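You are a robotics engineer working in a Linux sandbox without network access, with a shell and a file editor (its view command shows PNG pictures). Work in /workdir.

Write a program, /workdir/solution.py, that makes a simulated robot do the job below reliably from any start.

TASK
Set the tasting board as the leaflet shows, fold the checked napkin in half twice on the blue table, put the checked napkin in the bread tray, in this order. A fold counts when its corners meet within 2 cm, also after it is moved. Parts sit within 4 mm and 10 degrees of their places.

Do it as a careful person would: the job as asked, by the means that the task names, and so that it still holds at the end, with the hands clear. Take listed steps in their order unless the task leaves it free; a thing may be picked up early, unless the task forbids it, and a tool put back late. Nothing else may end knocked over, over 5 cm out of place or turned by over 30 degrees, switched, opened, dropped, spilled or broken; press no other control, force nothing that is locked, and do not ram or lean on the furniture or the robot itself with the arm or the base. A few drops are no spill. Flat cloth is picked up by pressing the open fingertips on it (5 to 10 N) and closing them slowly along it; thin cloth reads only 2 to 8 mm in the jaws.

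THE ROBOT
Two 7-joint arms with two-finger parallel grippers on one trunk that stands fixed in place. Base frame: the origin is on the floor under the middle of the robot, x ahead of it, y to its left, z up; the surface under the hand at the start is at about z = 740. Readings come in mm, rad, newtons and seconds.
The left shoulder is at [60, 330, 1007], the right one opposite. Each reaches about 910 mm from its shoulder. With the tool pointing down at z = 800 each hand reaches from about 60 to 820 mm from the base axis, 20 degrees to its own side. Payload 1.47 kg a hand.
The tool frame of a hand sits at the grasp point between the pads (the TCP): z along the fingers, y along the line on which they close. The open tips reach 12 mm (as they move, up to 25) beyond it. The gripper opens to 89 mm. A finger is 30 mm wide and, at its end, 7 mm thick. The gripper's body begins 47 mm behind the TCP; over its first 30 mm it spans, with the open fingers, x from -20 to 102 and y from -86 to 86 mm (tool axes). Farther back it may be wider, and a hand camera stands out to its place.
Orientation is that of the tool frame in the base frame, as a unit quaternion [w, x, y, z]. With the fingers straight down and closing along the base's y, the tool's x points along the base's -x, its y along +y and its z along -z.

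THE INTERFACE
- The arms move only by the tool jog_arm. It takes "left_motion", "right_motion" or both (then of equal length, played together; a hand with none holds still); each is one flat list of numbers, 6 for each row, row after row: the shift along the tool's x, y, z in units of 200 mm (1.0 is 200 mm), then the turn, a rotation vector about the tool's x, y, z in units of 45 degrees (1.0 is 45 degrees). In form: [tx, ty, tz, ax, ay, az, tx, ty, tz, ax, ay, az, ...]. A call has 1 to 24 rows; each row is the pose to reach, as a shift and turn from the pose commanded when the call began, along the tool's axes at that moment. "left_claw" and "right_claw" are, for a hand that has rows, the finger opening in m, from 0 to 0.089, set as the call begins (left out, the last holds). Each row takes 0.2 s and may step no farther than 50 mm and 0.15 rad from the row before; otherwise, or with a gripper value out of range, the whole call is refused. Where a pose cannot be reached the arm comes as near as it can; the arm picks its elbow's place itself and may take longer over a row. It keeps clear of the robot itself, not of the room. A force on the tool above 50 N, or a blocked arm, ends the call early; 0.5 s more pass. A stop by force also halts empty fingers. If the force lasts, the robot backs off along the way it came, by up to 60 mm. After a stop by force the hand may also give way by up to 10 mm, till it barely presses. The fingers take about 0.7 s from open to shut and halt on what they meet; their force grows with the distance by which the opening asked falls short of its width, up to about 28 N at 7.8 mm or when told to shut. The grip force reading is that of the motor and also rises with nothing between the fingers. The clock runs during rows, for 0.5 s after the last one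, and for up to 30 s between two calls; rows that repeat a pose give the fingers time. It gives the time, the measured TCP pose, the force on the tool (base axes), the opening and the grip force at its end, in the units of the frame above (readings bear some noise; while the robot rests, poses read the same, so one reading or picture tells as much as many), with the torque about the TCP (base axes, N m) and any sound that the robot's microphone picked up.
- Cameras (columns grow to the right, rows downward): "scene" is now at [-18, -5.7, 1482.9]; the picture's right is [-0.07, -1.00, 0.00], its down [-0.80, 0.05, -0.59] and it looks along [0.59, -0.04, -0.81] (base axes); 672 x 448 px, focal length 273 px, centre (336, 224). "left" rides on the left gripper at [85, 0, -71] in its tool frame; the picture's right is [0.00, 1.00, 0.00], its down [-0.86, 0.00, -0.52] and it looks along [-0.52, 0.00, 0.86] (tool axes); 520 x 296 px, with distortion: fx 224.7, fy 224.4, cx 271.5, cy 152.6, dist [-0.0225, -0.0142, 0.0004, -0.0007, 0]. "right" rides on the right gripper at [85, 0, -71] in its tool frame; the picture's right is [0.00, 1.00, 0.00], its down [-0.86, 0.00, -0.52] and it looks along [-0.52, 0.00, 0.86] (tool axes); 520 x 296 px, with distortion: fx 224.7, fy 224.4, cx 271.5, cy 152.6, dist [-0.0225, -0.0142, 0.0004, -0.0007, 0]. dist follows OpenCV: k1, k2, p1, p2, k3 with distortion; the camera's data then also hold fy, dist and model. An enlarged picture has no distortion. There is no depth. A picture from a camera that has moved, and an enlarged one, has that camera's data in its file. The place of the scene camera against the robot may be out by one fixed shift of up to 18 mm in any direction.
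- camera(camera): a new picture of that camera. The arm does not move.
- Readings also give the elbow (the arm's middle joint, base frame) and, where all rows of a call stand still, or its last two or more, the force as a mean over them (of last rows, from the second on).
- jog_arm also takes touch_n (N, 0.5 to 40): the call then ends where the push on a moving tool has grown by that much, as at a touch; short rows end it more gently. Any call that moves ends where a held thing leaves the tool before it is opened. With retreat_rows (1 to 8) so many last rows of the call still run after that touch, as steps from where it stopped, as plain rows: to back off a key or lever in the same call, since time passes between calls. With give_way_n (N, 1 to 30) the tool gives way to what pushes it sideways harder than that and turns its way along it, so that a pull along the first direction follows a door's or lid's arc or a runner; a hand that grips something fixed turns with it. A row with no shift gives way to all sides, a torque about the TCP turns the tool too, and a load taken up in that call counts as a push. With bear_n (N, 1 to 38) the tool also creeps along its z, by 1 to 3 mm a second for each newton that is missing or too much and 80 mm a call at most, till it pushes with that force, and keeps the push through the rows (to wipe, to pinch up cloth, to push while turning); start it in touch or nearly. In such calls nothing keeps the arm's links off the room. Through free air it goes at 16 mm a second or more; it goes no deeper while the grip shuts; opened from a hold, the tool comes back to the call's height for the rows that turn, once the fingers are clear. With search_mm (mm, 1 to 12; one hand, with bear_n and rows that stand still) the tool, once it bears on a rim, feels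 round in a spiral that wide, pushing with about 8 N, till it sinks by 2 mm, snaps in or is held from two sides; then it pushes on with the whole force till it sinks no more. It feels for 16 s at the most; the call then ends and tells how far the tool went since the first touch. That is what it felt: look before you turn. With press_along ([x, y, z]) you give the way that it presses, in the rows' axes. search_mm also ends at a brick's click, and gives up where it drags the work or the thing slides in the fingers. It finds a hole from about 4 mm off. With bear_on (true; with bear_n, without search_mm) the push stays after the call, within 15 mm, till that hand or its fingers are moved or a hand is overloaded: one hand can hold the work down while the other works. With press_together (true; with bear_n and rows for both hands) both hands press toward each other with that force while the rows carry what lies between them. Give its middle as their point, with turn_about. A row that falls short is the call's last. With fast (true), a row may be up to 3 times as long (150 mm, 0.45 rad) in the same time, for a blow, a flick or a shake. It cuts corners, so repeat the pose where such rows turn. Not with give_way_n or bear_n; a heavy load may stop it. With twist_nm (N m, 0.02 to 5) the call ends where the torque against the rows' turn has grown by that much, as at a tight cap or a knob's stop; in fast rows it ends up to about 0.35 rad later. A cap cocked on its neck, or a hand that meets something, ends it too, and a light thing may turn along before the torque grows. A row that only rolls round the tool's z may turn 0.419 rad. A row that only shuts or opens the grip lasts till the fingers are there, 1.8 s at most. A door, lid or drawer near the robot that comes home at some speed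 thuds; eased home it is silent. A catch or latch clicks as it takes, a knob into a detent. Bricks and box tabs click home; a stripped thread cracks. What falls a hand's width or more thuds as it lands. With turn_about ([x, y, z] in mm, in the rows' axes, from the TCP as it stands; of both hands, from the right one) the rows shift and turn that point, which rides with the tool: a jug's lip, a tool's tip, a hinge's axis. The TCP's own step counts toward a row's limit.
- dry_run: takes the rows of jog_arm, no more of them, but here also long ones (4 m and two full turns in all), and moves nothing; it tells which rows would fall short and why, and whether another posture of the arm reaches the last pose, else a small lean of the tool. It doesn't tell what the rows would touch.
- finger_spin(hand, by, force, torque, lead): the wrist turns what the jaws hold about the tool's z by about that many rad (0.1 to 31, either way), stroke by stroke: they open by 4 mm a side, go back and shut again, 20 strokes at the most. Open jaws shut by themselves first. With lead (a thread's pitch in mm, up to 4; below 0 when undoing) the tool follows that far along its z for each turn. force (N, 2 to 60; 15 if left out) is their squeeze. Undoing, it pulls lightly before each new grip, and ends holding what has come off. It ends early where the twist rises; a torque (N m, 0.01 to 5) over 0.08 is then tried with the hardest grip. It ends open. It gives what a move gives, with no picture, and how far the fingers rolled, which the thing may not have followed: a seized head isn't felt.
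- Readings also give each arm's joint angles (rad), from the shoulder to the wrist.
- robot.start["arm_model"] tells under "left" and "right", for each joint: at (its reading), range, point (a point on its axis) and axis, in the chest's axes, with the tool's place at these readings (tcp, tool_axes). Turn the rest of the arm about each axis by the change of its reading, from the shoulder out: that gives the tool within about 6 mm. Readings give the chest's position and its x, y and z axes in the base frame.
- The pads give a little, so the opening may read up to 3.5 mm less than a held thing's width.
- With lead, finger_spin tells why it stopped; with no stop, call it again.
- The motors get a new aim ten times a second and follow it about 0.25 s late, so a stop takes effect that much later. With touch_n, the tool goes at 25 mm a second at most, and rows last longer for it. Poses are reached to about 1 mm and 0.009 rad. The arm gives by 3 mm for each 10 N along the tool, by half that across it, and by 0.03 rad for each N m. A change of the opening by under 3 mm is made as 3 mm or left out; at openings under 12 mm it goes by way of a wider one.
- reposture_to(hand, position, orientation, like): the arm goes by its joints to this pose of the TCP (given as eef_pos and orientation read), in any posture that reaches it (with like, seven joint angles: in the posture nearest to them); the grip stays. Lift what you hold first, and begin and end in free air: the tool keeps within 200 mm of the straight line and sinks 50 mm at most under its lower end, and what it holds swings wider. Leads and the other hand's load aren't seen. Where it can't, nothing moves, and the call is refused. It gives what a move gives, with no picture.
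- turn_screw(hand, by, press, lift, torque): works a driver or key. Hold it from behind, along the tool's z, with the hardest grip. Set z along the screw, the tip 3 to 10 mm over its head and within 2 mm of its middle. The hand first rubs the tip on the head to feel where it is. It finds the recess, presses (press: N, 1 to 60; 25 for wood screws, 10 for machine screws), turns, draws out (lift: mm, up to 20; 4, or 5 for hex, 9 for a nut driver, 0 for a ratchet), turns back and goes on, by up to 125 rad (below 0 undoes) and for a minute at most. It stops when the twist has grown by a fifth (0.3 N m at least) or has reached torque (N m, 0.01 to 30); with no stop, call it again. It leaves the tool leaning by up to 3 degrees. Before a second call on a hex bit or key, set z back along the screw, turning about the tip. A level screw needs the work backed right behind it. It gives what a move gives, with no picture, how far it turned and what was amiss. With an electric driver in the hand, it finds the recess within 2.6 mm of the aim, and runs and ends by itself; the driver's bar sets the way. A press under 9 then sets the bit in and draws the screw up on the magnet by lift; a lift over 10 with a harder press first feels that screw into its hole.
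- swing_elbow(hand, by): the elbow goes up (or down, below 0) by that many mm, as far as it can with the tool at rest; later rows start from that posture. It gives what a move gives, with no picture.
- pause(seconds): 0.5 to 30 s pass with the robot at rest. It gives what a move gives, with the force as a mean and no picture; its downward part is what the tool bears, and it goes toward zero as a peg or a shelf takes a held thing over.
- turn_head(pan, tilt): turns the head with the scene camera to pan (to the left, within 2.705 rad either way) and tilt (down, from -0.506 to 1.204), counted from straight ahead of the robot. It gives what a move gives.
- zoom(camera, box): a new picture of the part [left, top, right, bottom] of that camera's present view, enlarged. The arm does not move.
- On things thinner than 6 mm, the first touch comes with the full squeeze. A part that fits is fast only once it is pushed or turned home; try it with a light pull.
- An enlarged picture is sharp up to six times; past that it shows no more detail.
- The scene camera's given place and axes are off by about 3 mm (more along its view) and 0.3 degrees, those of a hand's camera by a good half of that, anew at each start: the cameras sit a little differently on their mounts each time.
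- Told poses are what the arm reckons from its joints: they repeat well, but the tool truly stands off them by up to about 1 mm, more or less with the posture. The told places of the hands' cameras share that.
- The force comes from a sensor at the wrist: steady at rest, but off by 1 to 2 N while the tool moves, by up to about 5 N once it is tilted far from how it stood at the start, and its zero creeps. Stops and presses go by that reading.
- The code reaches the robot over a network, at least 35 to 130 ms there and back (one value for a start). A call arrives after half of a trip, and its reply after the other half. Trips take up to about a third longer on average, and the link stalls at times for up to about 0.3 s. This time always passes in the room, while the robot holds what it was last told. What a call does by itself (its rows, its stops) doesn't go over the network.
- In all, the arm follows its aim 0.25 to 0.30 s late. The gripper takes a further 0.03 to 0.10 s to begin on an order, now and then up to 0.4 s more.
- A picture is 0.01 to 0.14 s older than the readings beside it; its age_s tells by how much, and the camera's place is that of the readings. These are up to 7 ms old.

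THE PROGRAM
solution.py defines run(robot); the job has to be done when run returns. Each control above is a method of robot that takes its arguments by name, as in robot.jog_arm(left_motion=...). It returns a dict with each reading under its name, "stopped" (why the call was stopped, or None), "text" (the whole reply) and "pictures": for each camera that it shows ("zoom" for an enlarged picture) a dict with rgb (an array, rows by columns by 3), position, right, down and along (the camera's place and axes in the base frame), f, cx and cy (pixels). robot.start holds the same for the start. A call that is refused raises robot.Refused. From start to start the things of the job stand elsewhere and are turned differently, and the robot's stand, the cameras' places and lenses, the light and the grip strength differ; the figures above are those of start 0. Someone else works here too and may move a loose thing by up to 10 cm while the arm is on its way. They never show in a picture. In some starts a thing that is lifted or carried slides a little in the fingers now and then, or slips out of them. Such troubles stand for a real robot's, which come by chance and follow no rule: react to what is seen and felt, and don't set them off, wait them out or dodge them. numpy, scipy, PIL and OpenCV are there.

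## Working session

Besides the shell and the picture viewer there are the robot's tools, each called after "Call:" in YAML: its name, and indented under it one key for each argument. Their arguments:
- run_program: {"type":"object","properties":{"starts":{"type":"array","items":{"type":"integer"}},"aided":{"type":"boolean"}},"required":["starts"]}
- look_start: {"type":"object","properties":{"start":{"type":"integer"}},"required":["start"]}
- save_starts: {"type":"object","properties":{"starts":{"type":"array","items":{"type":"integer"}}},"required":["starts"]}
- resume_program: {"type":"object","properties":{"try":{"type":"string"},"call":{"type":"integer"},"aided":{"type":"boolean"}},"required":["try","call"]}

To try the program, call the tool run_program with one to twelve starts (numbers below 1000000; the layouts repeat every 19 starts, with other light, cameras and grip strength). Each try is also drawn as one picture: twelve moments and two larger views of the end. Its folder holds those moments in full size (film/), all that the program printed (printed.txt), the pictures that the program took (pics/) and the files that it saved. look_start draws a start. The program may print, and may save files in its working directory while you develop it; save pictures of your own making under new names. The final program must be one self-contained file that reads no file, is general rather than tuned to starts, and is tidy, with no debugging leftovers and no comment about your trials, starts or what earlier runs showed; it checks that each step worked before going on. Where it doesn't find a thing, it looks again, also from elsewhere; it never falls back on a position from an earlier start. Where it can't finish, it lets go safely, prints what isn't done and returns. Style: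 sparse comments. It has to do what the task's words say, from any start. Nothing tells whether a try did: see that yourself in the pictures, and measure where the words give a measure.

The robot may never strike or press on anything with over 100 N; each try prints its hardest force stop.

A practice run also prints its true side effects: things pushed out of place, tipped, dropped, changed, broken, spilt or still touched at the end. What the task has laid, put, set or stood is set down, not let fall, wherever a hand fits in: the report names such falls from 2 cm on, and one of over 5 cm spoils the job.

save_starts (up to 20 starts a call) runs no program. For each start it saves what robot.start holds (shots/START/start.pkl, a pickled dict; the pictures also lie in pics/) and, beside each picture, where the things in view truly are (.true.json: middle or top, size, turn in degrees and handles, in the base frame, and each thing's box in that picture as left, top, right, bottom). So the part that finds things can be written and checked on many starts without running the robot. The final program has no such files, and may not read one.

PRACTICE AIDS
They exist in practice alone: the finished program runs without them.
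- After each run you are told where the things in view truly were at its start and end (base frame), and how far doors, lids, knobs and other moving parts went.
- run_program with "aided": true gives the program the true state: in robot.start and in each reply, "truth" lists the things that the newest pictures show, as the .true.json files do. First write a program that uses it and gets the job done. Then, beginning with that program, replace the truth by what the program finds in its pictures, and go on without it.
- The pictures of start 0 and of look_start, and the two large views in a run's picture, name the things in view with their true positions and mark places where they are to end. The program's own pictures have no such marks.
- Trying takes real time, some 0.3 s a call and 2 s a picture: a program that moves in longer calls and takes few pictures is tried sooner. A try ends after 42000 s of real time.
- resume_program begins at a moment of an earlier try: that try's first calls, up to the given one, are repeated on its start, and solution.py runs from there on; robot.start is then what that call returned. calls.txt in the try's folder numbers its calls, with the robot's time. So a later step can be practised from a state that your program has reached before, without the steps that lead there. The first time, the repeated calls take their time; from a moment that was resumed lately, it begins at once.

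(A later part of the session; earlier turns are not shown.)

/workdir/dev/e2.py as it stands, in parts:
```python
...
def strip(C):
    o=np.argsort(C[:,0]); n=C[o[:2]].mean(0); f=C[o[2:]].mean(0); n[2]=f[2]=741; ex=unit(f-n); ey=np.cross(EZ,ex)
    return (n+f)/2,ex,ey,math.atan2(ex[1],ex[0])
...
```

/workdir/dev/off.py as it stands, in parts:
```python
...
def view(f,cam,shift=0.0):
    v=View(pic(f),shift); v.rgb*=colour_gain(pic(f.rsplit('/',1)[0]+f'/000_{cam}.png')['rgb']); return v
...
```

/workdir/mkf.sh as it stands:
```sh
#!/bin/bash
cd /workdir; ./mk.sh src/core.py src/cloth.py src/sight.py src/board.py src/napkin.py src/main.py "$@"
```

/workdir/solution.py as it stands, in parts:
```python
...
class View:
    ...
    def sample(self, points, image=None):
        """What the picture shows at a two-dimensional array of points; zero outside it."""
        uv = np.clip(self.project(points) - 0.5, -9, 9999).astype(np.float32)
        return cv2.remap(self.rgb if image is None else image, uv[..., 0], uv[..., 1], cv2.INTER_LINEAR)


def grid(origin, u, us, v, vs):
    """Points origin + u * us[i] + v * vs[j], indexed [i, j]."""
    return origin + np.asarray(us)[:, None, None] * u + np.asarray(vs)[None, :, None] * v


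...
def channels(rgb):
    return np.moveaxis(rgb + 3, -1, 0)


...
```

View /workdir/pics/m.png

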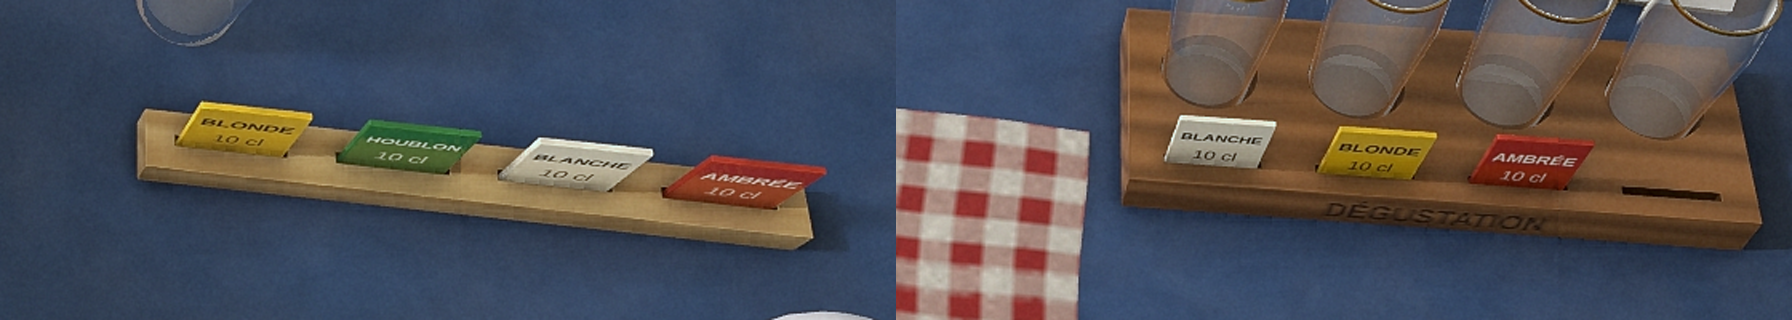

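```bash
cd /workdir && cat src/cloth.py; sed -n '1,/^def standing_card/p' src/sight.py; sed -n '/^class Survey/,$p' src/sight.py
```

```text
# ---------------------------------------------------------------- seeing the napkin

NAPKIN, CHECK = 360.0, 15.0
CLOTH = TABLE + 1


def largest(mask):
    labels, count = ndimage.label(mask)
    return labels == 1 + np.argmax(np.bincount(labels.ravel())[1:]) if count else mask


class Cloth:
    """The napkin's outline and checks as a picture shows them around a point."""

    def __init__(self, view, near, radius, step=1.0):
        self.view, self.origin, self.radius, self.step = view, np.array(near, float), radius, step
        steps = span(-radius, radius, step)
        points = grid(self.origin, X, steps, Y, steps)
        r, g, b = channels(cv2.GaussianBlur(view.sample(points), (0, 0), 0.8))
        red = ndimage.binary_opening((r > 1.65 * g) & (g < 1.4 * b) & (r > 25), np.ones((int(4 / step),) * 2))
        near_red = ndimage.distance_transform_edt(~red) * step < 25 if red.any() else red
        mask = near_red & (r > 0.88 * b) & ((g < 1.33 * b) | (r > 2 * g)) & ((r > 1.3 * g) | (r > 60))
        mask = ndimage.binary_opening(mask & view.sees(points), np.ones((int(3 / step),) * 2))
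        self.mask = ndimage.binary_fill_holes(largest(ndimage.binary_closing(mask, np.ones((3, 3)))))
        self.points = points[self.mask]
        self.area = len(self.points) * step ** 2

    def frame(self, turn=0.0):
        """Middle, turn (the one nearest to `turn`) and size of the rectangle round the outline."""
        angle = wrap(math.radians(cv2.minAreaRect(self.points[:, :2].astype(np.float32))[2]), turn, PI / 2)
        ahead, left = heading(angle), heading(angle + PI / 2)
        uv = (self.points - self.origin) @ np.array([ahead, left]).T
        middle = (uv.min(0) + uv.max(0)) / 2
        return self.origin + middle[0] * ahead + middle[1] * left, angle, np.ptp(uv, axis=0)

    def corner(self, outward):
        if not self.area:
            raise Failed("the napkin is not where it was")
        return self.points[np.argmax(self.points @ outward)] + 0.5 * self.step * unit(outward)

    def covers(self, points):
        index = ((points - self.origin)[..., :2] + self.radius) / self.step
        return ndimage.map_coordinates(self.mask.astype(np.float32), np.moveaxis(index, -1, 0), order=1) > 0.5

    def edge(self, p, outward, reach=25.0):
        """Where the outline crosses the line through p, within `reach` of it."""
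        steps = span(-reach, reach, self.step / 2)
        inside = self.covers(p + steps[:, None] * outward)
        if not inside.any() or inside[-1]:
            raise Failed("the napkin's edge is not where it was")
        return p + steps[np.flatnonzero(inside)[-1]] * outward

    def check_line(self, p, along, sign=None):
        """The border between two checks nearest to p, and its sign: +1 where red follows white."""
        steps = span(-2.2 * CHECK, 2.2 * CHECK, 0.5)
        r, g, b = channels(self.view.sample(grid(p, along, steps, np.cross(UP, along), span(-10, 10, 0.5))))
        redness, window = np.log(r / g).mean(1), np.hanning(len(steps))
        wave = np.sum(window * (redness - np.average(redness, weights=window)) * np.exp(-1j * PI * steps / CHECK))
        rising = -np.angle(wave) * CHECK / PI - CHECK / 2
        offsets = {1: wrap(rising, 0, 2 * CHECK), -1: wrap(rising + CHECK, 0, 2 * CHECK)}
        sign = sign or min(offsets, key=lambda s: abs(offsets[s]))
        return p + offsets[sign] * along, sign


def find_napkin(arms, folds, turn=0.0):
    """The napkin, which has to have the size that so many folds give it."""
    def outline(view):
        napkin = Cloth(view, [520, 100, CLOTH + 4 * folds], 600, 2.0)
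        if napkin.area < 8000:
            raise Failed("the napkin is not in sight")
        middle, _, size = napkin.frame()
        radius = np.linalg.norm(size) / 2 + 10
        napkin = Cloth(arms.look(view.camera, middle, radius), middle, radius + 20)
        wanted = NAPKIN / np.array([[1, 1], [1, 2], [2, 2]][folds])
        if np.abs(napkin.frame(turn)[2] - 1.03 * wanted).max() > 25 or napkin.area < 0.8 * wanted.prod():
            raise Failed(f"the napkin does not lie {('open', 'folded once', 'folded twice')[folds]}")
        return napkin

    return arms.find(outline, L, [60, 430])


# ---------------------------------------------------------------- seeing the board and its parts

BOARD_SIZE, BOARD_TOP, SEAT = (296.0, 108.0), 762.0, 749.0
PLACES = (-108.0, -36.0, 36.0, 108.0)
RIM_RADIUS, RIM_HEIGHT = 24.8, 86.3
CARD_WIDTH, CARD_HEIGHT, RACK_SEAT = 44.0, 50.0, 745.0
WIDE = 78.0
CARDS = {"white": (0, 0.3, 0.7), "yellow": (0.3, 1, -0.8), "red": (1, -1, 0), "green": (-0.75, 1, -0.25)}


def is_table(rgb):
    r, g, b = channels(rgb)
    return (b > 1.3 * r) & (b > 1.15 * g)


def is_wood(rgb):
    r, g, b = channels(rgb)
    return (r > 1.3 * b) & (g > 1.08 * b) & (r < 2.2 * g)


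def blobs(mask, least):
    labels = ndimage.label(mask)[0]
    return [labels == i for i in 1 + np.flatnonzero(np.bincount(labels.ravel())[1:] > least)]


def hull(mask):
    filled = np.zeros(mask.shape, np.uint8)
    if mask.any():
        cv2.fillConvexPoly(filled, cv2.convexHull(cv2.findNonZero(mask.astype(np.uint8))), 1)
    return filled > 0


def table_top(rgb):
    """The table with all that stands on it, in a picture from above."""
    blue = ndimage.binary_opening(is_table(rgb), iterations=2)
    return hull(np.any([np.zeros_like(blue)] + blobs(blue, blue.sum() / 20), 0))


def has_colour(rgb, colour):
    r, g, b = channels(rgb)
    if colour == "white":
        return (r < 1.14 * g) & (b > 0.79 * g) & (b < 1.12 * g) & (g > 72)
    if colour == "yellow":
        return (b < 0.47 * g) & (r > g) & (r < 1.42 * g) & (g > 50)
    if colour == "red":
        return (r > 1.8 * g) & (r > 50)
    return (g > 1.1 * r) & (g > 1.2 * b)


def fit_edges(view, centre, angle, marks, reaches, play=0.5):
    """Shifts and turns a model till its marks lie on edges; also returns the normals of those that do.

    A mark is a point, its outward normal and the mix of log colours that rises across it.
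    """
    points, normals, mixes = (np.array(m, float) for m in zip(*marks))
    for reach in reaches:
        turn = Rotation.from_rotvec(angle * UP)
        p, n, steps = turn.apply(points), turn.apply(normals), span(-reach, reach, 0.2)
        colours = np.log(view.sample(centre + p[:, None] + steps[:, None] * n[:, None]) + 6)
        rise = ndimage.gaussian_filter1d((colours * mixes[:, None]).sum(2), 3, axis=1, order=1)
        clear = (rise.max(1) > 0.015) & view.sees(centre + p, 4)
        if clear.sum() < 12:
            return centre, angle, n[:0]
        found = np.array([peak(r) for r in rise]) * 0.2 - reach
        change, good = robust_solve(np.c_[n[:, :2], np.cross(p, n)[:, 2]][clear], found[clear], play)
        centre, angle = centre + [*change[:2], 0], angle + change[2]
    return centre, angle, n[clear][good]


def outline_marks(view, centre, angle, size):
    """Marks on the silhouette of a wooden block that stands on the table, its top's middle at `centre`."""
    marks = []
    for n, t, depth, length in ((X, Y, *size), (-X, Y, *size), (Y, X, *size[::-1]), (-Y, X, *size[::-1])):
        facing = (view.eye - centre) @ heading(angle + bearing(n)) > depth / 2
        edge = n * depth / 2 + facing * (TABLE - centre[2]) * UP
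        marks += [(edge + s * t, n, [-0.5, 0, 0.5]) for s in span(24 - length / 2, length / 2 - 24, 6)]
    return marks


def find_block(view, size, top, name, least=0.55):
    """Middle and turn of the wooden block of that size on the blue table."""
    points = grid((top + TABLE) / 2 * UP, X, span(100, 1000, 4), Y, span(-850, 850, 4))
    rgb = view.sample(points)
    wood = (is_wood(rgb) & table_top(rgb)).astype(np.float32)
    table = is_table(rgb).astype(np.float32)
    offsets = grid(np.zeros(3), X, span(-220, 220, 4), Y, span(-220, 220, 4))
    best = (0.0, None, None)
    for angle in span(0, PI, PI / 45):
        out = np.max([np.abs(offsets @ heading(angle + a)) - s / 2 for a, s in zip((0, PI / 2), size)], 0)
        inside, band = (m.astype(np.float32) / m.sum() for m in (out < 0, (out > 6) & (out < 26)))
        score = cv2.filter2D(wood, -1, inside - band) + 0.3 * cv2.filter2D(table, -1, band)
        if score.max() > best[0]:
            best = (score.max(), at_height(points.reshape(-1, 3)[score.argmax()], top), angle)
    if best[0] < least:
        raise Failed(f"the {name} is not in sight")
    return best[1:]


class Board:
    """The tasting board: `along` runs from the first place to the last, `front` to the slots."""

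    def __init__(self, centre, angle):
        self.centre, self.angle = centre, angle
        self.along, self.front = heading(angle), heading(angle - PI / 2)
        self.wells = [centre + u * self.along - 16 * self.front for u in PLACES]
        self.slots = [centre + u * self.along + 40 * self.front for u in PLACES]

    def distance(self, p):
        """How far p is outside the board's outline."""
        return np.max([abs((p - self.centre) @ a) - s / 2 for a, s in zip((self.along, self.front), BOARD_SIZE)], 0)

    def fitted(self, view, radius=0, play=0.5):
        """The board set on its outline, wells and slots, from guesses within `radius` of this one.

        Also returns its support: the geometric mean of the numbers of marks that fix it along and across.
        """
        dark = [1 / 3] * 3
        marks = outline_marks(view, self.centre, self.angle, BOARD_SIZE)
        for place in PLACES:
            marks += [([place, 16, 0] + 23.5 * heading(a), heading(a), dark) for a in span(0, 6.1, PI / 14)]
            marks += [([place + u, s * 2.25 - 40, 0], s * Y, dark) for u in span(-20, 20, 2.5) for s in (-1, 1)]
            marks += [([place + s * 23, v - 40, 0], s * X, dark) for v in span(-1.2, 1.2, 0.3) for s in (-1, 1)]
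        steps, fits = span(-radius, radius, 10), []
        for guess in grid(self.centre, self.along, steps, self.front, steps).reshape(-1, 3):
            centre, angle, normals = fit_edges(view, guess, self.angle, marks, (9, 4, 2 + play), play)
            fits.append((Board(centre, angle), abs(np.linalg.det((normals.T @ normals)[:2, :2])) ** 0.5))
        return max(fits, key=lambda fit: fit[1])


def goldness(rgb):
    return np.log((rgb[..., 1] + 6) / (rgb[..., 2] + 6))


def find_rims(view, centre, radius):
    """Clearness and middle of the level gold rims at the height of `centre`, the clearest first."""
    steps = span(-radius - 30, radius + 30)
    points = grid(centre, X, steps, Y, steps)
    gold = cv2.GaussianBlur(goldness(view.sample(points)), (0, 0), 0.6)
    score = np.zeros_like(gold)
    for a in span(0, 6.2, PI / 20):
        inner, on, outer = (np.roll(gold, -np.round((RIM_RADIUS + d) * heading(a)[:2]).astype(int), (0, 1))
                            for d in (-3.5, 0, 3.5))
        score += np.clip(on - np.maximum(inner, outer), -0.05, 0.1) / 4
    score = cv2.GaussianBlur(score, (0, 0), 0.5)[30:-30, 30:-30]
    points, rims = points[30:-30, 30:-30], []
    while score.max() > 0.25:
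        rims.append((score.max(), points.reshape(-1, 3)[score.argmax()]))
        score[np.linalg.norm(points - rims[-1][1], axis=2) < 35] = 0
    return rims


def fit_rim(view, centre, reach, tolerance):
    """The middle of the rim near `centre`, or None. Its size tells if it is at another height."""
    height = centre[2]
    normals = np.array([heading(a) for a in span(0, 6.2, PI / 36)])
    for reach in (reach, 3.0, 2.0):
        steps = span(-reach - 3, reach + 3, 0.2)
        gold = goldness(view.sample(centre + (RIM_RADIUS + steps)[:, None] * normals[:, None]))
        ridge = -ndimage.gaussian_filter1d(gold, 5, axis=1, order=2)[:, 15:-15]
        clear = (ridge.max(1) > 0.001) & view.sees(centre + (RIM_RADIUS + reach) * normals, 4)
        if clear.sum() < 20:
            return None
        found = np.array([peak(r) for r in ridge]) * 0.2 - reach
        change, good = robust_solve(np.c_[normals[:, :2], np.ones(len(found))][clear], found[clear], 0.5)
        centre = view.eye + (centre + [*change[:2], 0] - view.eye) * RIM_RADIUS / (RIM_RADIUS + change[2])
    if abs(centre[2] - height) < tolerance:
        centre = view.at_height(centre, height)
    return centre if good.sum() >= 24 else None


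def standing_card(view, patch):
class Survey:
    """The right half of the table: the board, the glasses, the cards and the room between them."""

    def __init__(self, arms, board=None):
        arms.park([R], {R: 1.5 * PI})
        self.middle = middle = np.array([500.0, -360.0, TABLE])
        self.view = view = arms.look("scene", [middle, middle + 100 * UP], 320, tiles=2)
        self.board = arms.find(lambda picture: find_board(picture, board), R, [middle[1]], view)
        self.points = grid(middle, X, span(-380, 380, 2), Y, span(-380, 380, 2))
        rgb = view.sample(self.points)
        self.bare = 2 * ndimage.distance_transform_edt(ndimage.binary_closing(is_table(rgb), iterations=2))
        self.table = table_top(rgb)
        napkin = Cloth(view, middle, 380, 2.0)
        self.free = ~(ndimage.binary_dilation(napkin.mask, iterations=4) & (napkin.area > 4000))
        paper = self.find_leaflet(rgb)
        self.leaflet = 2 * ndimage.distance_transform_edt(paper)
        self.free &= ~ndimage.binary_dilation(paper, iterations=3)
        self.rack = self.find_rack(rgb)
        self.glasses, self.cards = [], {}
        self.add(view)

    def through_glasses(self, view):
        sights = [view.at_height(self.points, z) for z in span(SEAT, SEAT + 90, 10)]
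        return np.any([apart(points, well) < 31 for points in sights for well in self.board.wells], 0)

    def find_leaflet(self, rgb):
        behind = self.points[..., 0] > self.board.centre[0] - 60
        white = ndimage.binary_opening(has_colour(rgb, "white") & self.table & self.free & behind, iterations=2)
        paper = white & largest(ndimage.binary_closing(white, iterations=5)) & ~self.through_glasses(self.view)
        return hull(ndimage.binary_opening(paper, iterations=2)) & (paper.sum() > 1000)

    def find_rack(self, rgb):
        """Points along the middle of the cards' rack."""
        points = self.view.at_height(self.points, TABLE + 10)
        wood = is_wood(rgb) & self.table & self.free & (self.board.distance(points) > 20)
        wood = ndimage.binary_opening(wood & ~has_colour(rgb, "yellow"), iterations=2)
        points = points[wood & largest(ndimage.binary_dilation(wood, iterations=15))]
        if len(points) < 200:
            raise Failed("the cards' rack is not in sight")
        middle, along = points.mean(0), heading(bearing(np.linalg.eigh(np.cov(points[:, :2].T))[1][:, 1]))
        return np.array([middle + u * along for u in span(*np.percentile((points - middle) @ along, [2, 98]), 10)])

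    def add(self, view):
        """Notes the glasses and cards in a picture that are not known yet."""
        for _, rim in find_rims(view, self.middle + RIM_HEIGHT * UP, 380):
            raised = view.at_height(rim, SEAT + RIM_HEIGHT)
            rim = raised if self.board.distance(raised) < 0 else rim
            if len(self.glasses) < 4 and all(apart(rim, g) > 40 for g in self.glasses):
                self.glasses.append(rim)
        rgb = view.sample(self.points)
        for colour in CARDS.keys() - self.cards.keys():
            mask = has_colour(rgb, colour) & self.free
            if colour == "white":
                mask &= ~self.through_glasses(view)
            mask = ndimage.binary_opening(ndimage.binary_closing(mask, iterations=2), iterations=2)
            patches = [m for m in blobs(mask, 60) if m.sum() < 900 and self.table[m].all()]
            in_rack = [m for m in patches if apart(self.rack, standing_card(view, self.points[m])[0]).min() < 15]
            if patches:
                patch = max(in_rack or patches, key=lambda m: np.sum(rgb[m].max(1) - 80 * (colour == "white")))
                top, angle = standing_card(view, self.points[patch])
                self.cards[colour] = top, bearing(self.rack[-1] - self.rack[0]) if in_rack else angle

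    def loose_glasses(self, filled):
        return [g for g in self.glasses if all(apart(g, self.board.wells[k]) > 35 for k in filled)]

    def search(self, arms, found):
        """Goes over the table with the hand's camera till `found` holds."""
        for x, y in ((350, -560), (350, -400), (350, -240), (620, -240), (620, -400), (620, -560)):
            if found():
                return
            rise(arms)
            arms.move({R: within_reach(R, np.array([x, y, 990.0]), 1.5 * PI)}, {R: OPEN}, rest=2)
            self.add(arms.look(R))
        if not found():
            raise Failed("a glass or card is not in sight")

    def value(self, image, p):
        index = (np.asarray(p) - self.points[0, 0])[..., :2] / 2
        return ndimage.map_coordinates(image, np.moveaxis(np.atleast_2d(index), -1, 0), order=1, mode="nearest")
```

```bash
cd /workdir && ./mkf.sh && python3 - <<'E'
import ast,re,collections
s=open('solution.py').read(); t=ast.parse(s)
print(len(s.splitlines()),'lines; long:',[i+1 for i,l in enumerate(s.splitlines()) if len(l)>120])
c=collections.Counter(re.findall(r'[A-Za-z_]\w*',s))
names=[n.name for n in ast.walk(t) if isinstance(n,(ast.FunctionDef,ast.ClassDef))]
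names+=[x.id for n in t.body if isinstance(n,ast.Assign) for x in ast.walk(n) if isinstance(x,ast.Name) and isinstance(x.ctx,ast.Store)]
names+=[a.asname or a.name for n in t.body if isinstance(n,(ast.Import,ast.ImportFrom)) for a in n.names]
print('unused',[n for n in names if c[n]<2])
for f in ast.walk(t):
    if isinstance(f,ast.FunctionDef):
        st={x.id for x in ast.walk(f) if isinstance(x,ast.Name) and isinstance(x.ctx,ast.Store)}|{a.arg for a in f.args.args}
        ld={x.id for x in ast.walk(f) if isinstance(x,ast.Name) and isinstance(x.ctx,ast.Load)}
        if st-ld-{'_'}: print(f.name,st-ld-{'_'})
print([l.strip() for l in s.splitlines() if '#' in l and '-----' not in l])
print([l.strip() for l in s.splitlines() if 'print(' in l or 'open(' in l or 'truth' in l])
E
```

```text
1651 lines; long: []
unused ['run']
check_line {'b'}
['OPEN = 89.0  # the widest opening', 'SHUT = 24.6  # how far the shut fingertips stand beyond the TCP', 'lean = 0.08 * board.front  # keeps the opening finger off the glass', 'arms.grip({R: 24}, rest=1)  # first, or the taut cloth pulls the corners aside']
['print(f"{problem}; trying again")', 'print(f"Stopped: {problem}. Not done: {\', \'.join(to_do)}.")']
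```

```bash
cd /workdir && python3 - <<'E'
s=open('src/cloth.py').read()
s=s.replace("        r, g, b = channels(self.view.sample(grid(p, along","        r, g, _ = channels(self.view.sample(grid(p, along")
open('src/cloth.py','w').write(s)
s=open('src/sight.py').read()
s=s.replace('CARDS = {"white"','# the cards in the leaflet\'s order, each with the mix of log colours that brings it out\nCARDS = {"white"')
open('src/sight.py','w').write(s)
E
./mkf.sh && python3 -c "import solution" && rm -rf src_bak17 && cp -r src src_bak17 && cp solution.py final_candidate1.py
```

```text
(no output)
```

Call:
run_program:
  starts: [183,184,185,186,187,188,189,190,191,192,193,201]

```text
start 183: the program ran to its end; ended at 593 s after 415 calls; force stops 0; side effects: none; picture: runs/163_start183/film.png
truly, at the start (base frame, mm): beer tasting board middle [602.0, -334.0, 751.0], turned 88.0 degrees; tasting glass middle [427.0, -155.0, 784.0], turned 2.0 degrees; wheat beer card middle [320.0, -308.0, 770.0], turned -90.0 degrees; tasting glass middle [471.0, -327.0, 784.0], turned 115.0 degrees; pale beer card middle [320.0, -176.0, 770.0], turned -90.0 degrees; tasting glass middle [422.0, -235.0, 784.0], turned -71.0 degrees; amber beer card middle [320.0, -374.0, 770.0], turned -90.0 degrees; tasting glass middle [437.0, -491.0, 784.0], turned 147.0 degrees; hoppy beer card middle [320.0, -242.0, 770.0], turned -90.0 degrees; checked napkin middle [449.0, 94.0, 740.0], its own corners [[266.0, 283.0, 741.0], [263.0, -79.0, 741.0], [623.0, -89.0, 741.0], [626.0, 274.0, 741.0]], 100% lying open; blue table top [595.0, 70.0, 740.0], turned -90.0 degrees; bread tray top [488.0, 428.0, 745.0], turned -92.0 degrees; bread tray middle [488.0, 428.0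, 755.0], turned -92.0 degrees
truly, at the end (base frame, mm): beer tasting board middle [602.0, -334.0, 751.0], turned 88.0 degrees; tasting glass middle [584.0, -368.0, 793.0], turned 1.0 degrees; wheat beer card middle [637.0, -443.0, 774.0], turned 88.0 degrees; tasting glass middle [587.0, -296.0, 793.0], turned 115.0 degrees; pale beer card middle [643.0, -372.0, 774.0], turned 88.0 degrees; tasting glass middle [590.0, -226.0, 793.0], turned -71.0 degrees; amber beer card middle [646.0, -300.0, 774.0], turned 88.0 degrees; tasting glass middle [583.0, -442.0, 793.0], turned 147.0 degrees; hoppy beer card middle [649.0, -228.0, 774.0], turned 88.0 degrees; checked napkin middle [483.0, 439.0, 749.0], its own corners [[529.0, 323.0, 747.0], [526.0, 322.0, 748.0], [533.0, 326.0, 752.0], [529.0, 335.0, 746.0]], 26% lying open; blue table top [595.0, 70.0, 740.0], turned -90.0 degrees; bread tray top [488.0, 428.0, 745.0], turned -92.0 degrees; bread tray middle [488.0, 428.0, 755.0], turned -92.0 degrees

start 184: the program ran to its end; ended at 604 s after 418 calls; force stops 0; side effects: none; picture: runs/163_start184/film.png
truly, at the start (base frame, mm): beer tasting board middle [720.0, -357.0, 751.0], turned 90.0 degrees; tasting glass middle [601.0, -241.0, 784.0], turned 94.0 degrees; wheat beer card middle [420.0, -308.0, 770.0], turned -90.0 degrees; tasting glass middle [556.0, -419.0, 784.0], turned 150.0 degrees; pale beer card middle [420.0, -176.0, 770.0], turned -90.0 degrees; tasting glass middle [369.0, -139.0, 784.0], turned 109.0 degrees; amber beer card middle [420.0, -374.0, 770.0], turned -90.0 degrees; tasting glass middle [540.0, -336.0, 784.0], turned 166.0 degrees; hoppy beer card middle [420.0, -242.0, 770.0], turned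 -90.0 degrees; checked napkin middle [585.0, 50.0, 740.0], its own corners [[402.0, 239.0, 741.0], [399.0, -123.0, 741.0], [759.0, -134.0, 741.0], [762.0, 230.0, 741.0]], 100% lying open; blue table top [695.0, 70.0, 740.0], turned -90.0 degrees; bread tray top [612.0, 435.0, 745.0], turned -103.0 degrees; leaflet middle [901.0, -295.0, 873.0], turned -87.0 degrees; bread tray middle [612.0, 435.0, 755.0], turned -103.0 degrees
truly, at the end (base frame, mm): beer tasting board middle [721.0, -358.0, 751.0], turned 90.0 degrees; tasting glass middle [705.0, -248.0, 793.0], turned 103.0 degrees; wheat beer card middle [761.0, -465.0, 774.0], turned 90.0 degrees; tasting glass middle [706.0, -393.0, 793.0], turned 150.0 degrees; pale beer card middle [761.0, -393.0, 774.0], turned 90.0 degrees; tasting glass middle [706.0, -466.0, 793.0], turned 78.0 degrees; amber beer card middle [761.0, -320.0, 774.0], turned 90.0 degrees; tasting glass middle [706.0, -321.0, 793.0], turned 167.0 degrees; hoppy beer card middle [762.0, -249.0, 774.0], turned 90.0 degrees; checked napkin middle [614.0, 443.0, 749.0], its own corners [[646.0, 321.0, 747.0], [648.0, 326.0, 748.0], [652.0, 331.0, 753.0], [649.0, 326.0, 746.0]], 26% lying open; blue table top [695.0, 70.0, 740.0], turned -90.0 degrees; bread tray top [612.0, 435.0, 745.0], turned -103.0 degrees; bread tray middle [612.0, 435.0, 755.0], turned -103.0 degrees
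an arm was stopped: stopped in row 9 (right hand): the held thing left the tool; the commanded pose is now the measured one; trying again

start 185: the program ran to its end; ended at 542 s after 399 calls; force stops 0; side effects: none; picture: runs/163_start185/film.png
truly, at the start (base frame, mm): beer tasting board middle [657.0, -221.0, 751.0], turned -80.0 degrees; tasting glass middle [494.0, -111.0, 784.0], turned 54.0 degrees; wheat beer card middle [370.0, -258.0, 770.0], turned -90.0 degrees; tasting glass middle [312.0, -174.0, 784.0], turned -94.0 degrees; pale beer card middle [370.0, -125.0, 770.0], turned -90.0 degrees; tasting glass middle [333.0, -453.0, 784.0], turned 179.0 degrees; amber beer card middle [370.0, -324.0, 770.0], turned -90.0 degrees; tasting glass middle [489.0, -415.0, 784.0], turned -59.0 degrees; hoppy beer card middle [370.0, -192.0, 770.0], turned -90.0 degrees; checked napkin middle [507.0, 146.0, 740.0], its own corners [[312.0, 323.0, 741.0], [333.0, -39.0, 741.0], [693.0, -25.0, 741.0], [671.0, 338.0, 741.0]], 100% lying open; blue table top [645.0, 120.0, 740.0], turned -90.0 degrees; bread tray top [541.0, 522.0, 745.0], turned -97.0 degrees
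truly, at the end (base frame, mm): beer tasting board middle [658.0, -221.0, 751.0], turned -80.0 degrees; tasting glass middle [653.0, -111.0, 793.0], turned 53.0 degrees; wheat beer card middle [597.0, -122.0, 774.0], turned -80.0 degrees; tasting glass middle [667.0, -182.0, 793.0], turned -144.0 degrees; pale beer card middle [610.0, -193.0, 774.0], turned -80.0 degrees; tasting glass middle [680.0, -253.0, 793.0], turned 179.0 degrees; amber beer card middle [623.0, -263.0, 774.0], turned -80.0 degrees; tasting glass middle [693.0, -323.0, 793.0], turned -60.0 degrees; hoppy beer card middle [636.0, -334.0, 774.0], turned -80.0 degrees; checked napkin middle [528.0, 538.0, 748.0], its own corners [[566.0, 417.0, 747.0], [566.0, 420.0, 748.0], [574.0, 428.0, 754.0], [567.0, 429.0, 746.0]], 26% lying open; blue table top [645.0, 120.0, 740.0], turned -90.0 degrees; bread tray top [541.0, 522.0, 745.0], turned -97.0 degrees; bread tray middle [541.0, 522.0, 755.0], turned -97.0 degrees

start 186: the program ran to its end; ended at 295 s after 195 calls; force stops 0; side effects: none; picture: runs/163_start186/film.png
truly, at the start (base frame, mm): beer tasting board middle [661.0, -245.0, 751.0], turned -96.0 degrees; tasting glass middle [476.0, -230.0, 784.0], turned 130.0 degrees; wheat beer card middle [370.0, -308.0, 770.0], turned -90.0 degrees; tasting glass middle [460.0, -464.0, 784.0], turned -94.0 degrees; pale beer card middle [370.0, -175.0, 770.0], turned -90.0 degrees; tasting glass middle [503.0, -381.0, 784.0], turned -138.0 degrees; amber beer card middle [370.0, -374.0, 770.0], turned -90.0 degrees; tasting glass middle [366.0, -462.0, 784.0], turned 103.0 degrees; hoppy beer card middle [370.0, -242.0, 770.0], turned -90.0 degrees;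 checked napkin middle [537.0, 73.0, 741.0], its own corners [[364.0, 270.0, 741.0], [344.0, -92.0, 741.0], [698.0, -112.0, 770.0], [723.0, 243.0, 741.0]], 100% lying open; blue table top [645.0, 70.0, 740.0], turned -90.0 degrees; bread tray top [574.0, 426.0, 745.0], turned -84.0 degrees
truly, at the end (base frame, mm): beer tasting board middle [661.0, -245.0, 751.0], turned -96.0 degrees; tasting glass middle [673.0, -283.0, 793.0], turned 130.0 degrees; wheat beer card middle [370.0, -308.0, 770.0], turned -90.0 degrees; tasting glass middle [682.0, -211.0, 793.0], turned -94.0 degrees; pale beer card middle [370.0, -175.0, 770.0], turned -90.0 degrees; tasting glass middle [667.0, -354.0, 793.0], turned -138.0 degrees; amber beer card middle [370.0, -374.0, 770.0], turned -90.0 degrees; tasting glass middle [461.0, -452.0, 784.0], turned 99.0 degrees; hoppy beer card middle [370.0, -242.0, 770.0], turned -90.0 degrees; checked napkin middle [537.0, 73.0, 741.0], its own corners [[364.0, 270.0, 741.0], [344.0, -92.0, 741.0], [698.0, -112.0, 770.0], [723.0, 243.0, 741.0]], 100% lying open; blue table top [645.0, 70.0, 740.0], turned -90.0 degrees; bread tray top [574.0, 426.0, 745.0], turned -84.0 degrees; bread tray middle [574.0, 426.0, 755.0], turned -84.0 degrees
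the glass is not where it was; trying again
the board is not where it was; trying again
the board is not where it was; trying again
Stopped: the board is not where it was. Not done: set the tasting board, fold the napkin, put the napkin in the tray.

start 187: the program ran to its end; ended at 543 s after 398 calls; force stops 0; side effects: none; picture: runs/163_start187/film.png
truly, at the start (base frame, mm): beer tasting board middle [588.0, -335.0, 751.0], turned -88.0 degrees; tasting glass middle [470.0, -224.0, 784.0], turned -151.0 degrees; wheat beer card middle [370.0, -358.0, 770.0], turned -90.0 degrees; tasting glass middle [288.0, -329.0, 784.0], turned 54.0 degrees; pale beer card middle [370.0, -225.0, 770.0], turned -90.0 degrees; tasting glass middle [470.0, -486.0, 784.0], turned 116.0 degrees; amber beer card middle [370.0, -424.0, 770.0], turned -90.0 degrees; tasting glass middle [383.0, -516.0, 784.0], turned 156.0 degrees; hoppy beer card middle [370.0, -292.0, 770.0], turned -90.0 degrees; checked napkin middle [517.0, 52.0, 740.0], its own corners [[343.0, 249.0, 741.0], [323.0, -113.0, 741.0], [682.0, -139.0, 741.0], [702.0, 224.0, 741.0]], 100% lying open; blue table top [645.0, 20.0, 740.0], turned -90.0 degrees; bread tray top [602.0, 439.0, 745.0], turned -107.0 degrees; leaflet middle [812.0, -335.0, 873.0], turned -90.0 degrees
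truly, at the end (base frame, mm): beer tasting board middle [588.0, -335.0, 751.0], turned -88.0 degrees; tasting glass middle [601.0, -226.0, 793.0], turned -150.0 degrees; wheat beer card middle [543.0, -228.0, 774.0], turned -88.0 degrees; tasting glass middle [603.0, -297.0, 793.0], turned 46.0 degrees; pale beer card middle [545.0, -300.0, 774.0], turned -88.0 degrees; tasting glass middle [608.0, -443.0, 793.0], turned 116.0 degrees; amber beer card middle [548.0, -372.0, 774.0], turned -88.0 degrees; tasting glass middle [607.0, -369.0, 793.0], turned 156.0 degrees; hoppy beer card middle [550.0, -444.0, 774.0], turned -88.0 degrees; checked napkin middle [606.0, 442.0, 748.0], its own corners [[627.0, 315.0, 747.0], [620.0, 321.0, 748.0], [626.0, 329.0, 754.0], [630.0, 323.0, 746.0]], 27% lying open; blue table top [645.0, 20.0, 740.0], turned -90.0 degrees; bread tray top [602.0, 439.0, 745.0], turned -107.0 degrees; bread tray middle [602.0, 439.0, 755.0], turned -107.0 degrees; domed lid middle [530.0, 885.0, 748.0], turned -90.0 degrees
an arm was stopped: stopped in row 4 (right hand): the held thing left the tool; the commanded pose is now the measured one; trying again

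start 188: the program ran to its end; ended at 669 s after 459 calls; force stops 0; side effects: none; picture: runs/163_start188/film.png
truly, at the start (base frame, mm): beer tasting board middle [696.0, -337.0, 751.0], turned 71.0 degrees; tasting glass middle [493.0, -179.0, 784.0], turned -18.0 degrees; wheat beer card middle [420.0, -358.0, 770.0], turned -90.0 degrees; tasting glass middle [534.0, -323.0, 784.0], turned -154.0 degrees; pale beer card middle [420.0, -226.0, 770.0], turned -90.0 degrees; tasting glass middle [473.0, -524.0, 784.0], turned 129.0 degrees; amber beer card middle [420.0, -424.0, 770.0], turned -90.0 degrees; tasting glass middle [352.0, -210.0, 784.0], turned -144.0 degrees; hoppy beer card middle [420.0, -292.0, 770.0], turned -90.0 degrees; checked napkin middle [563.0, 62.0, 740.0], its own corners [[379.0, 250.0, 741.0], [378.0, -112.0, 741.0], [738.0, -120.0, 741.0], [739.0, 243.0, 741.0]], 100% lying open; blue table top [695.0, 20.0, 740.0], turned -90.0 degrees; bread tray top [592.0, 406.0, 745.0], turned -87.0 degrees; bread tray middle [592.0, 406.0, 755.0], turned -87.0 degrees
truly, at the end (base frame, mm): beer tasting board middle [698.0, -340.0, 751.0], turned 71.0 degrees; tasting glass middle [718.0, -232.0, 793.0], turned -17.0 degrees; wheat beer card middle [701.0, -456.0, 774.0], turned 71.0 degrees; tasting glass middle [671.0, -368.0, 793.0], turned -153.0 degrees; pale beer card middle [727.0, -388.0, 774.0], turned 71.0 degrees; tasting glass middle [648.0, -437.0, 793.0], turned 111.0 degrees; amber beer card middle [750.0, -319.0, 774.0], turned 71.0 degrees; tasting glass middle [695.0, -300.0, 793.0], turned -143.0 degrees; hoppy beer card middle [771.0, -251.0, 774.0], turned 71.0 degrees; checked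 napkin middle [599.0, 414.0, 749.0], its own corners [[674.0, 316.0, 746.0], [668.0, 313.0, 747.0], [674.0, 317.0, 751.0], [683.0, 334.0, 746.0]], 25% lying open; blue table top [695.0, 20.0, 740.0], turned -90.0 degrees; bread tray top [587.0, 425.0, 745.0], turned -86.0 degrees; bread tray middle [587.0, 425.0, 755.0], turned -86.0 degrees
the white card does not stand in its slot; trying again
the white card is not where it was; trying again

start 189: the program ran to its end; ended at 536 s after 381 calls; force stops 0; side effects: none; picture: runs/163_start189/film.png
truly, at the start (base frame, mm): beer tasting board middle [626.0, -311.0, 751.0], turned -85.0 degrees; tasting glass middle [494.0, -225.0, 784.0], turned 0.0 degrees; wheat beer card middle [370.0, -358.0, 770.0], turned -90.0 degrees; tasting glass middle [292.0, -270.0, 784.0], turned 32.0 degrees; pale beer card middle [370.0, -226.0, 770.0], turned -90.0 degrees; tasting glass middle [502.0, -345.0, 784.0], turned 157.0 degrees; amber beer card middle [370.0, -424.0, 770.0], turned -90.0 degrees; tasting glass middle [429.0, -526.0, 784.0], turned 22.0 degrees; hoppy beer card middle [370.0, -292.0, 770.0], turned -90.0 degrees; checked napkin middle [563.0, 48.0, 741.0], its own corners [[376.0, 233.0, 741.0], [381.0, -130.0, 741.0], [733.0, -128.0, 760.0], [735.0, 231.0, 741.0]], 100% lying open; blue table top [645.0, 20.0, 740.0], turned -90.0 degrees; bread tray top [642.0, 448.0, 745.0], turned -93.0 degrees; leaflet middle [841.0, -299.0, 873.0], turned -84.0 degrees
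truly, at the end (base frame, mm): beer tasting board middle [625.0, -311.0, 751.0], turned -85.0 degrees; tasting glass middle [632.0, -202.0, 793.0], turned 0.0 degrees; wheat beer card middle [574.0, -207.0, 774.0], turned -85.0 degrees; tasting glass middle [638.0, -274.0, 793.0], turned 31.0 degrees; pale beer card middle [580.0, -278.0, 774.0], turned -85.0 degrees; tasting glass middle [646.0, -346.0, 793.0], turned 157.0 degrees; amber beer card middle [587.0, -351.0, 774.0], turned -85.0 degrees; tasting glass middle [650.0, -417.0, 793.0], turned 22.0 degrees; hoppy beer card middle [593.0, -422.0, 774.0], turned -85.0 degrees; checked napkin middle [643.0, 450.0, 748.0], its own corners [[698.0, 337.0, 747.0], [697.0, 341.0, 748.0], [700.0, 345.0, 751.0], [700.0, 345.0, 746.0]], 26% lying open; blue table top [645.0, 20.0, 740.0], turned -90.0 degrees; bread tray top [642.0, 448.0, 745.0], turned -93.0 degrees; domed lid middle [530.0, 885.0, 748.0], turned -90.0 degrees

start 190: the program ran to its end; ended at 534 s after 372 calls; force stops 0; side effects: none; picture: runs/163_start190/film.png
truly, at the start (base frame, mm): beer tasting board middle [652.0, -415.0, 751.0], turned -76.0 degrees; tasting glass middle [509.0, -237.0, 784.0], turned 14.0 degrees; wheat beer card middle [370.0, -408.0, 770.0], turned -90.0 degrees; tasting glass middle [485.0, -345.0, 784.0], turned -122.0 degrees; pale beer card middle [370.0, -276.0, 770.0], turned -90.0 degrees; tasting glass middle [328.0, -417.0, 784.0], turned -3.0 degrees; amber beer card middle [370.0, -474.0, 770.0], turned -90.0 degrees; tasting glass middle [508.0, -478.0, 784.0], turned 24.0 degrees; hoppy beer card middle [370.0, -342.0, 770.0], turned -90.0 degrees; checked napkin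 middle [516.0, 5.0, 740.0], its own corners [[325.0, 186.0, 741.0], [338.0, -176.0, 741.0], [698.0, -171.0, 741.0], [685.0, 193.0, 741.0]], 100% lying open; blue table top [645.0, -30.0, 740.0], turned -90.0 degrees; bread tray top [602.0, 366.0, 745.0], turned -98.0 degrees
truly, at the end (base frame, mm): beer tasting board middle [652.0, -415.0, 751.0], turned -76.0 degrees; tasting glass middle [642.0, -306.0, 793.0], turned 14.0 degrees; wheat beer card middle [586.0, -319.0, 774.0], turned -76.0 degrees; tasting glass middle [660.0, -374.0, 793.0], turned -122.0 degrees; pale beer card middle [603.0, -389.0, 774.0], turned -76.0 degrees; tasting glass middle [693.0, -514.0, 793.0], turned 97.0 degrees; amber beer card middle [620.0, -459.0, 774.0], turned -76.0 degrees; tasting glass middle [677.0, -445.0, 793.0], turned 24.0 degrees; hoppy beer card middle [637.0, -528.0, 774.0], turned -77.0 degrees; checked napkin middle [595.0, 369.0, 748.0], its own corners [[641.0, 251.0, 747.0], [636.0, 254.0, 748.0], [642.0, 259.0, 753.0], [643.0, 260.0, 746.0]], 27% lying open; blue table top [645.0, -30.0, 740.0], turned -90.0 degrees; bread tray top [602.0, 366.0, 745.0], turned -98.0 degrees; domed lid middle [530.0, 835.0, 748.0], turned -90.0 degrees

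start 191: the program ran to its end; ended at 539 s after 374 calls; force stops 0; side effects: none; picture: runs/163_start191/film.png
truly, at the start (base frame, mm): beer tasting board middle [581.0, -243.0, 751.0], turned -89.0 degrees; tasting glass middle [434.0, -136.0, 784.0], turned -58.0 degrees; wheat beer card middle [270.0, -308.0, 770.0], turned -90.0 degrees; tasting glass middle [343.0, -161.0, 784.0], turned 49.0 degrees; pale beer card middle [270.0, -176.0, 770.0], turned -90.0 degrees; tasting glass middle [436.0, -263.0, 784.0], turned 97.0 degrees; amber beer card middle [270.0, -374.0, 770.0], turned -90.0 degrees; tasting glass middle [471.0, -399.0, 784.0], turned -46.0 degrees; hoppy beer card middle [270.0, -242.0, 770.0], turned -90.0 degrees; checked napkin middle [396.0, 107.0, 740.0], its own corners [[216.0, 299.0, 741.0], [207.0, -63.0, 741.0], [567.0, -79.0, 741.0], [576.0, 284.0, 741.0]], 100% lying open; blue table top [545.0, 70.0, 740.0], turned -90.0 degrees; bread tray top [434.0, 472.0, 745.0], turned -92.0 degrees; leaflet middle [784.0, -199.0, 873.0], turned -92.0 degrees
truly, at the end (base frame, mm): beer tasting board middle [581.0, -243.0, 751.0], turned -88.0 degrees; tasting glass middle [594.0, -134.0, 793.0], turned -58.0 degrees; wheat beer card middle [536.0, -136.0, 774.0], turned -88.0 degrees; tasting glass middle [596.0, -207.0, 793.0], turned 47.0 degrees; pale beer card middle [538.0, -208.0, 774.0], turned -88.0 degrees; tasting glass middle [599.0, -278.0, 793.0], turned 97.0 degrees; amber beer card middle [541.0, -281.0, 774.0], turned -88.0 degrees; tasting glass middle [600.0, -349.0, 793.0], turned -46.0 degrees; hoppy beer card middle [542.0, -352.0, 774.0], turned -88.0 degrees; checked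 napkin middle [431.0, 466.0, 748.0], its own corners [[490.0, 358.0, 747.0], [489.0, 355.0, 748.0], [501.0, 364.0, 751.0], [491.0, 369.0, 746.0]], 27% lying open; blue table top [545.0, 70.0, 740.0], turned -90.0 degrees; bread tray top [434.0, 472.0, 745.0], turned -92.0 degrees; bread tray middle [434.0, 472.0, 755.0], turned -92.0 degrees

start 192: the program ran to its end; ended at 510 s after 376 calls; force stops 0; side effects: none; picture: runs/163_start192/film.png
truly, at the start (base frame, mm): beer tasting board middle [658.0, -467.0, 751.0], turned -83.0 degrees; tasting glass middle [503.0, -349.0, 784.0], turned -160.0 degrees; wheat beer card middle [370.0, -458.0, 770.0], turned -90.0 degrees; tasting glass middle [437.0, -478.0, 784.0], turned 7.0 degrees; pale beer card middle [370.0, -325.0, 770.0], turned -90.0 degrees; tasting glass middle [297.0, -544.0, 784.0], turned 68.0 degrees; amber beer card middle [370.0, -524.0, 770.0], turned -90.0 degrees; tasting glass middle [490.0, -584.0, 784.0], turned -143.0 degrees; hoppy beer card middle [370.0, -392.0, 770.0], turned -90.0 degrees; checked napkin middle [557.0, -44.0, 740.0], its own corners [[376.0, 147.0, 741.0], [369.0, -215.0, 741.0], [729.0, -229.0, 741.0], [735.0, 134.0, 742.0]], 100% lying open; blue table top [645.0, -80.0, 740.0], turned -90.0 degrees; bread tray top [636.0, 301.0, 745.0], turned -116.0 degrees; leaflet middle [850.0, -415.0, 873.0], turned -89.0 degrees
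truly, at the end (base frame, mm): beer tasting board middle [658.0, -467.0, 751.0], turned -83.0 degrees; tasting glass middle [662.0, -357.0, 793.0], turned -160.0 degrees; wheat beer card middle [604.0, -364.0, 774.0], turned -83.0 degrees; tasting glass middle [670.0, -428.0, 793.0], turned 7.0 degrees; pale beer card middle [613.0, -436.0, 774.0], turned -83.0 degrees; tasting glass middle [678.0, -500.0, 793.0], turned 68.0 degrees; amber beer card middle [621.0, -507.0, 774.0], turned -83.0 degrees; tasting glass middle [688.0, -572.0, 793.0], turned -143.0 degrees; hoppy beer card middle [629.0, -579.0, 774.0], turned -83.0 degrees; checked napkin middle [634.0, 306.0, 748.0], its own corners [[638.0, 178.0, 747.0], [635.0, 182.0, 748.0], [646.0, 185.0, 752.0], [644.0, 191.0, 746.0]], 26% lying open; blue table top [645.0, -80.0, 740.0], turned -90.0 degrees; bread tray top [636.0, 301.0, 745.0], turned -116.0 degrees; domed lid middle [530.0, 785.0, 748.0], turned -90.0 degrees

start 193: the program ran to its end; ended at 544 s after 394 calls; force stops 0; side effects: none; picture: runs/163_start193/film.png
truly, at the start (base frame, mm): beer tasting board middle [560.0, -363.0, 751.0], turned 84.0 degrees; tasting glass middle [421.0, -232.0, 784.0], turned -118.0 degrees; wheat beer card middle [320.0, -408.0, 770.0], turned -90.0 degrees; tasting glass middle [411.0, -433.0, 784.0], turned 49.0 degrees; pale beer card middle [320.0, -276.0, 770.0], turned -90.0 degrees; tasting glass middle [495.0, -581.0, 784.0], turned -149.0 degrees; amber beer card middle [320.0, -474.0, 770.0], turned -90.0 degrees; tasting glass middle [243.0, -188.0, 784.0], turned 128.0 degrees; hoppy beer card middle [320.0, -342.0, 770.0], turned -90.0 degrees; checked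 napkin middle [515.0, -3.0, 740.0], its own corners [[330.0, 184.0, 741.0], [331.0, -179.0, 741.0], [691.0, -184.0, 741.0], [690.0, 179.0, 741.0]], 100% lying open; blue table top [595.0, -30.0, 740.0], turned -90.0 degrees; bread tray top [434.0, 385.0, 745.0], turned -77.0 degrees; leaflet middle [802.0, -252.0, 873.0], turned -92.0 degrees
truly, at the end (base frame, mm): beer tasting board middle [560.0, -363.0, 751.0], turned 84.0 degrees; tasting glass middle [555.0, -253.0, 793.0], turned -117.0 degrees; wheat beer card middle [591.0, -474.0, 774.0], turned 84.0 degrees; tasting glass middle [539.0, -397.0, 793.0], turned 49.0 degrees; pale beer card middle [598.0, -403.0, 774.0], turned 84.0 degrees; tasting glass middle [533.0, -468.0, 793.0], turned -149.0 degrees; amber beer card middle [606.0, -331.0, 774.0], turned 84.0 degrees; tasting glass middle [548.0, -324.0, 793.0], turned 129.0 degrees; hoppy beer card middle [613.0, -260.0, 774.0], turned 84.0 degrees; checked napkin middle [429.0, 380.0, 748.0], its own corners [[507.0, 283.0, 747.0], [511.0, 284.0, 747.0], [518.0, 295.0, 751.0], [505.0, 295.0, 746.0]], 26% lying open; blue table top [595.0, -30.0, 740.0], turned -90.0 degrees; bread tray top [434.0, 385.0, 745.0], turned -77.0 degrees; bread tray middle [434.0, 385.0, 755.0], turned -77.0 degrees; domed lid middle [480.0, 835.0, 748.0], turned -90.0 degrees; domed lid middle [570.0, 835.0, 748.0], turned -90.0 degrees

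start 201: the program ran to its end; ended at 540 s after 392 calls; force stops 0; side effects: none; picture: runs/163_start201/film.png
truly, at the start (base frame, mm): beer tasting board middle [638.0, -420.0, 751.0], turned -88.0 degrees; tasting glass middle [423.0, -341.0, 784.0], turned 39.0 degrees; wheat beer card middle [320.0, -458.0, 770.0], turned -90.0 degrees; tasting glass middle [270.0, -293.0, 784.0], turned 65.0 degrees; pale beer card middle [320.0, -326.0, 770.0], turned -90.0 degrees; tasting glass middle [250.0, -419.0, 784.0], turned -108.0 degrees; amber beer card middle [320.0, -524.0, 770.0], turned -90.0 degrees; tasting glass middle [407.0, -505.0, 784.0], turned 98.0 degrees; hoppy beer card middle [320.0, -392.0, 770.0], turned -90.0 degrees; checked napkin middle [496.0, -57.0, 740.0], its own corners [[314.0, 133.0, 741.0], [309.0, -230.0, 741.0], [669.0, -241.0, 741.0], [673.0, 123.0, 741.0]], 100% lying open; blue table top [595.0, -80.0, 740.0], turned -90.0 degrees; bread tray top [525.0, 330.0, 745.0], turned -78.0 degrees
truly, at the end (base frame, mm): beer tasting board middle [638.0, -420.0, 751.0], turned -88.0 degrees; tasting glass middle [650.0, -311.0, 793.0], turned 39.0 degrees; wheat beer card middle [591.0, -313.0, 774.0], turned -88.0 degrees; tasting glass middle [653.0, -383.0, 793.0], turned 25.0 degrees; pale beer card middle [595.0, -385.0, 774.0], turned -88.0 degrees; tasting glass middle [656.0, -454.0, 793.0], turned -108.0 degrees; amber beer card middle [598.0, -458.0, 774.0], turned -88.0 degrees; tasting glass middle [659.0, -527.0, 793.0], turned 97.0 degrees; hoppy beer card middle [601.0, -529.0, 774.0], turned -88.0 degrees; checked napkin middle [517.0, 328.0, 749.0], its own corners [[599.0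, 234.0, 746.0], [598.0, 233.0, 747.0], [606.0, 243.0, 750.0], [595.0, 249.0, 746.0]], 26% lying open; blue table top [595.0, -80.0, 740.0], turned -90.0 degrees; bread tray top [525.0, 330.0, 745.0], turned -78.0 degrees; domed lid middle [480.0, 785.0, 748.0], turned -90.0 degrees; strawberry tiramisu cup middle [480.0, 875.0, 770.0], turned -50.0 degrees; domed lid middle [570.0, 785.0, 748.0], turned -90.0 degrees; bread tray middle [525.0, 330.0, 755.0], turned -78.0 degrees
```

```bash
cd /workdir; tail -32 runs/163_start188/calls.txt | cut -c1-150; ls runs/163_start188/pics | tail -16; ls runs/163_start186/pics | grep png | tail -12; ls runs/163_start188/film
```

```text
428 615.2 s jog_arm
429 615.2 s camera
430 616.5 s jog_arm
431 617.9 s jog_arm
432 619.3 s jog_arm
433 620.2 s jog_arm
434 621.5 s jog_arm
435 622.3 s jog_arm
436 623.1 s jog_arm
437 624.5 s jog_arm
438 625.8 s jog_arm
439 626.6 s jog_arm
440 628.0 s jog_arm
441 629.3 s jog_arm
442 630.7 s jog_arm
443 632.0 s jog_arm
444 632.8 s jog_arm
445 633.6 s jog_arm
446 639.0 s jog_arm
447 644.4 s jog_arm
448 646.6 s jog_arm
449 646.7 s camera
450 652.1 s jog_arm
451 657.5 s jog_arm
452 660.3 s jog_arm
453 661.7 s jog_arm
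454 662.9 s jog_arm
455 666.5 s jog_arm
456 668.1 s reposture_to
457 668.2 s camera
458 668.6 s camera
459 668.8 s zoom
469_scene.json
469_scene.png
470_scene.json
470_scene.png
471_zoom.json
471_zoom.png
473_left.json
473_left.png
494_scene.json
494_scene.png
502_scene.json
502_scene.png
503_scene.json
503_scene.png
504_zoom.json
504_zoom.png
178_zoom.png
182_right.png
187_right.png
190_right.png
199_zoom.png
200_zoom.png
201_zoom.png
202_zoom.png
207_zoom.png
211_right.png
216_right.png
219_right.png
00_0s.png
01_42s.png
02_83s.png
03_111s.png
04_164s.png
05_234s.png
06_326s.png
07_452s.png
08_561s.png
09_610s.png
10_647s.png
11_669s.png
```

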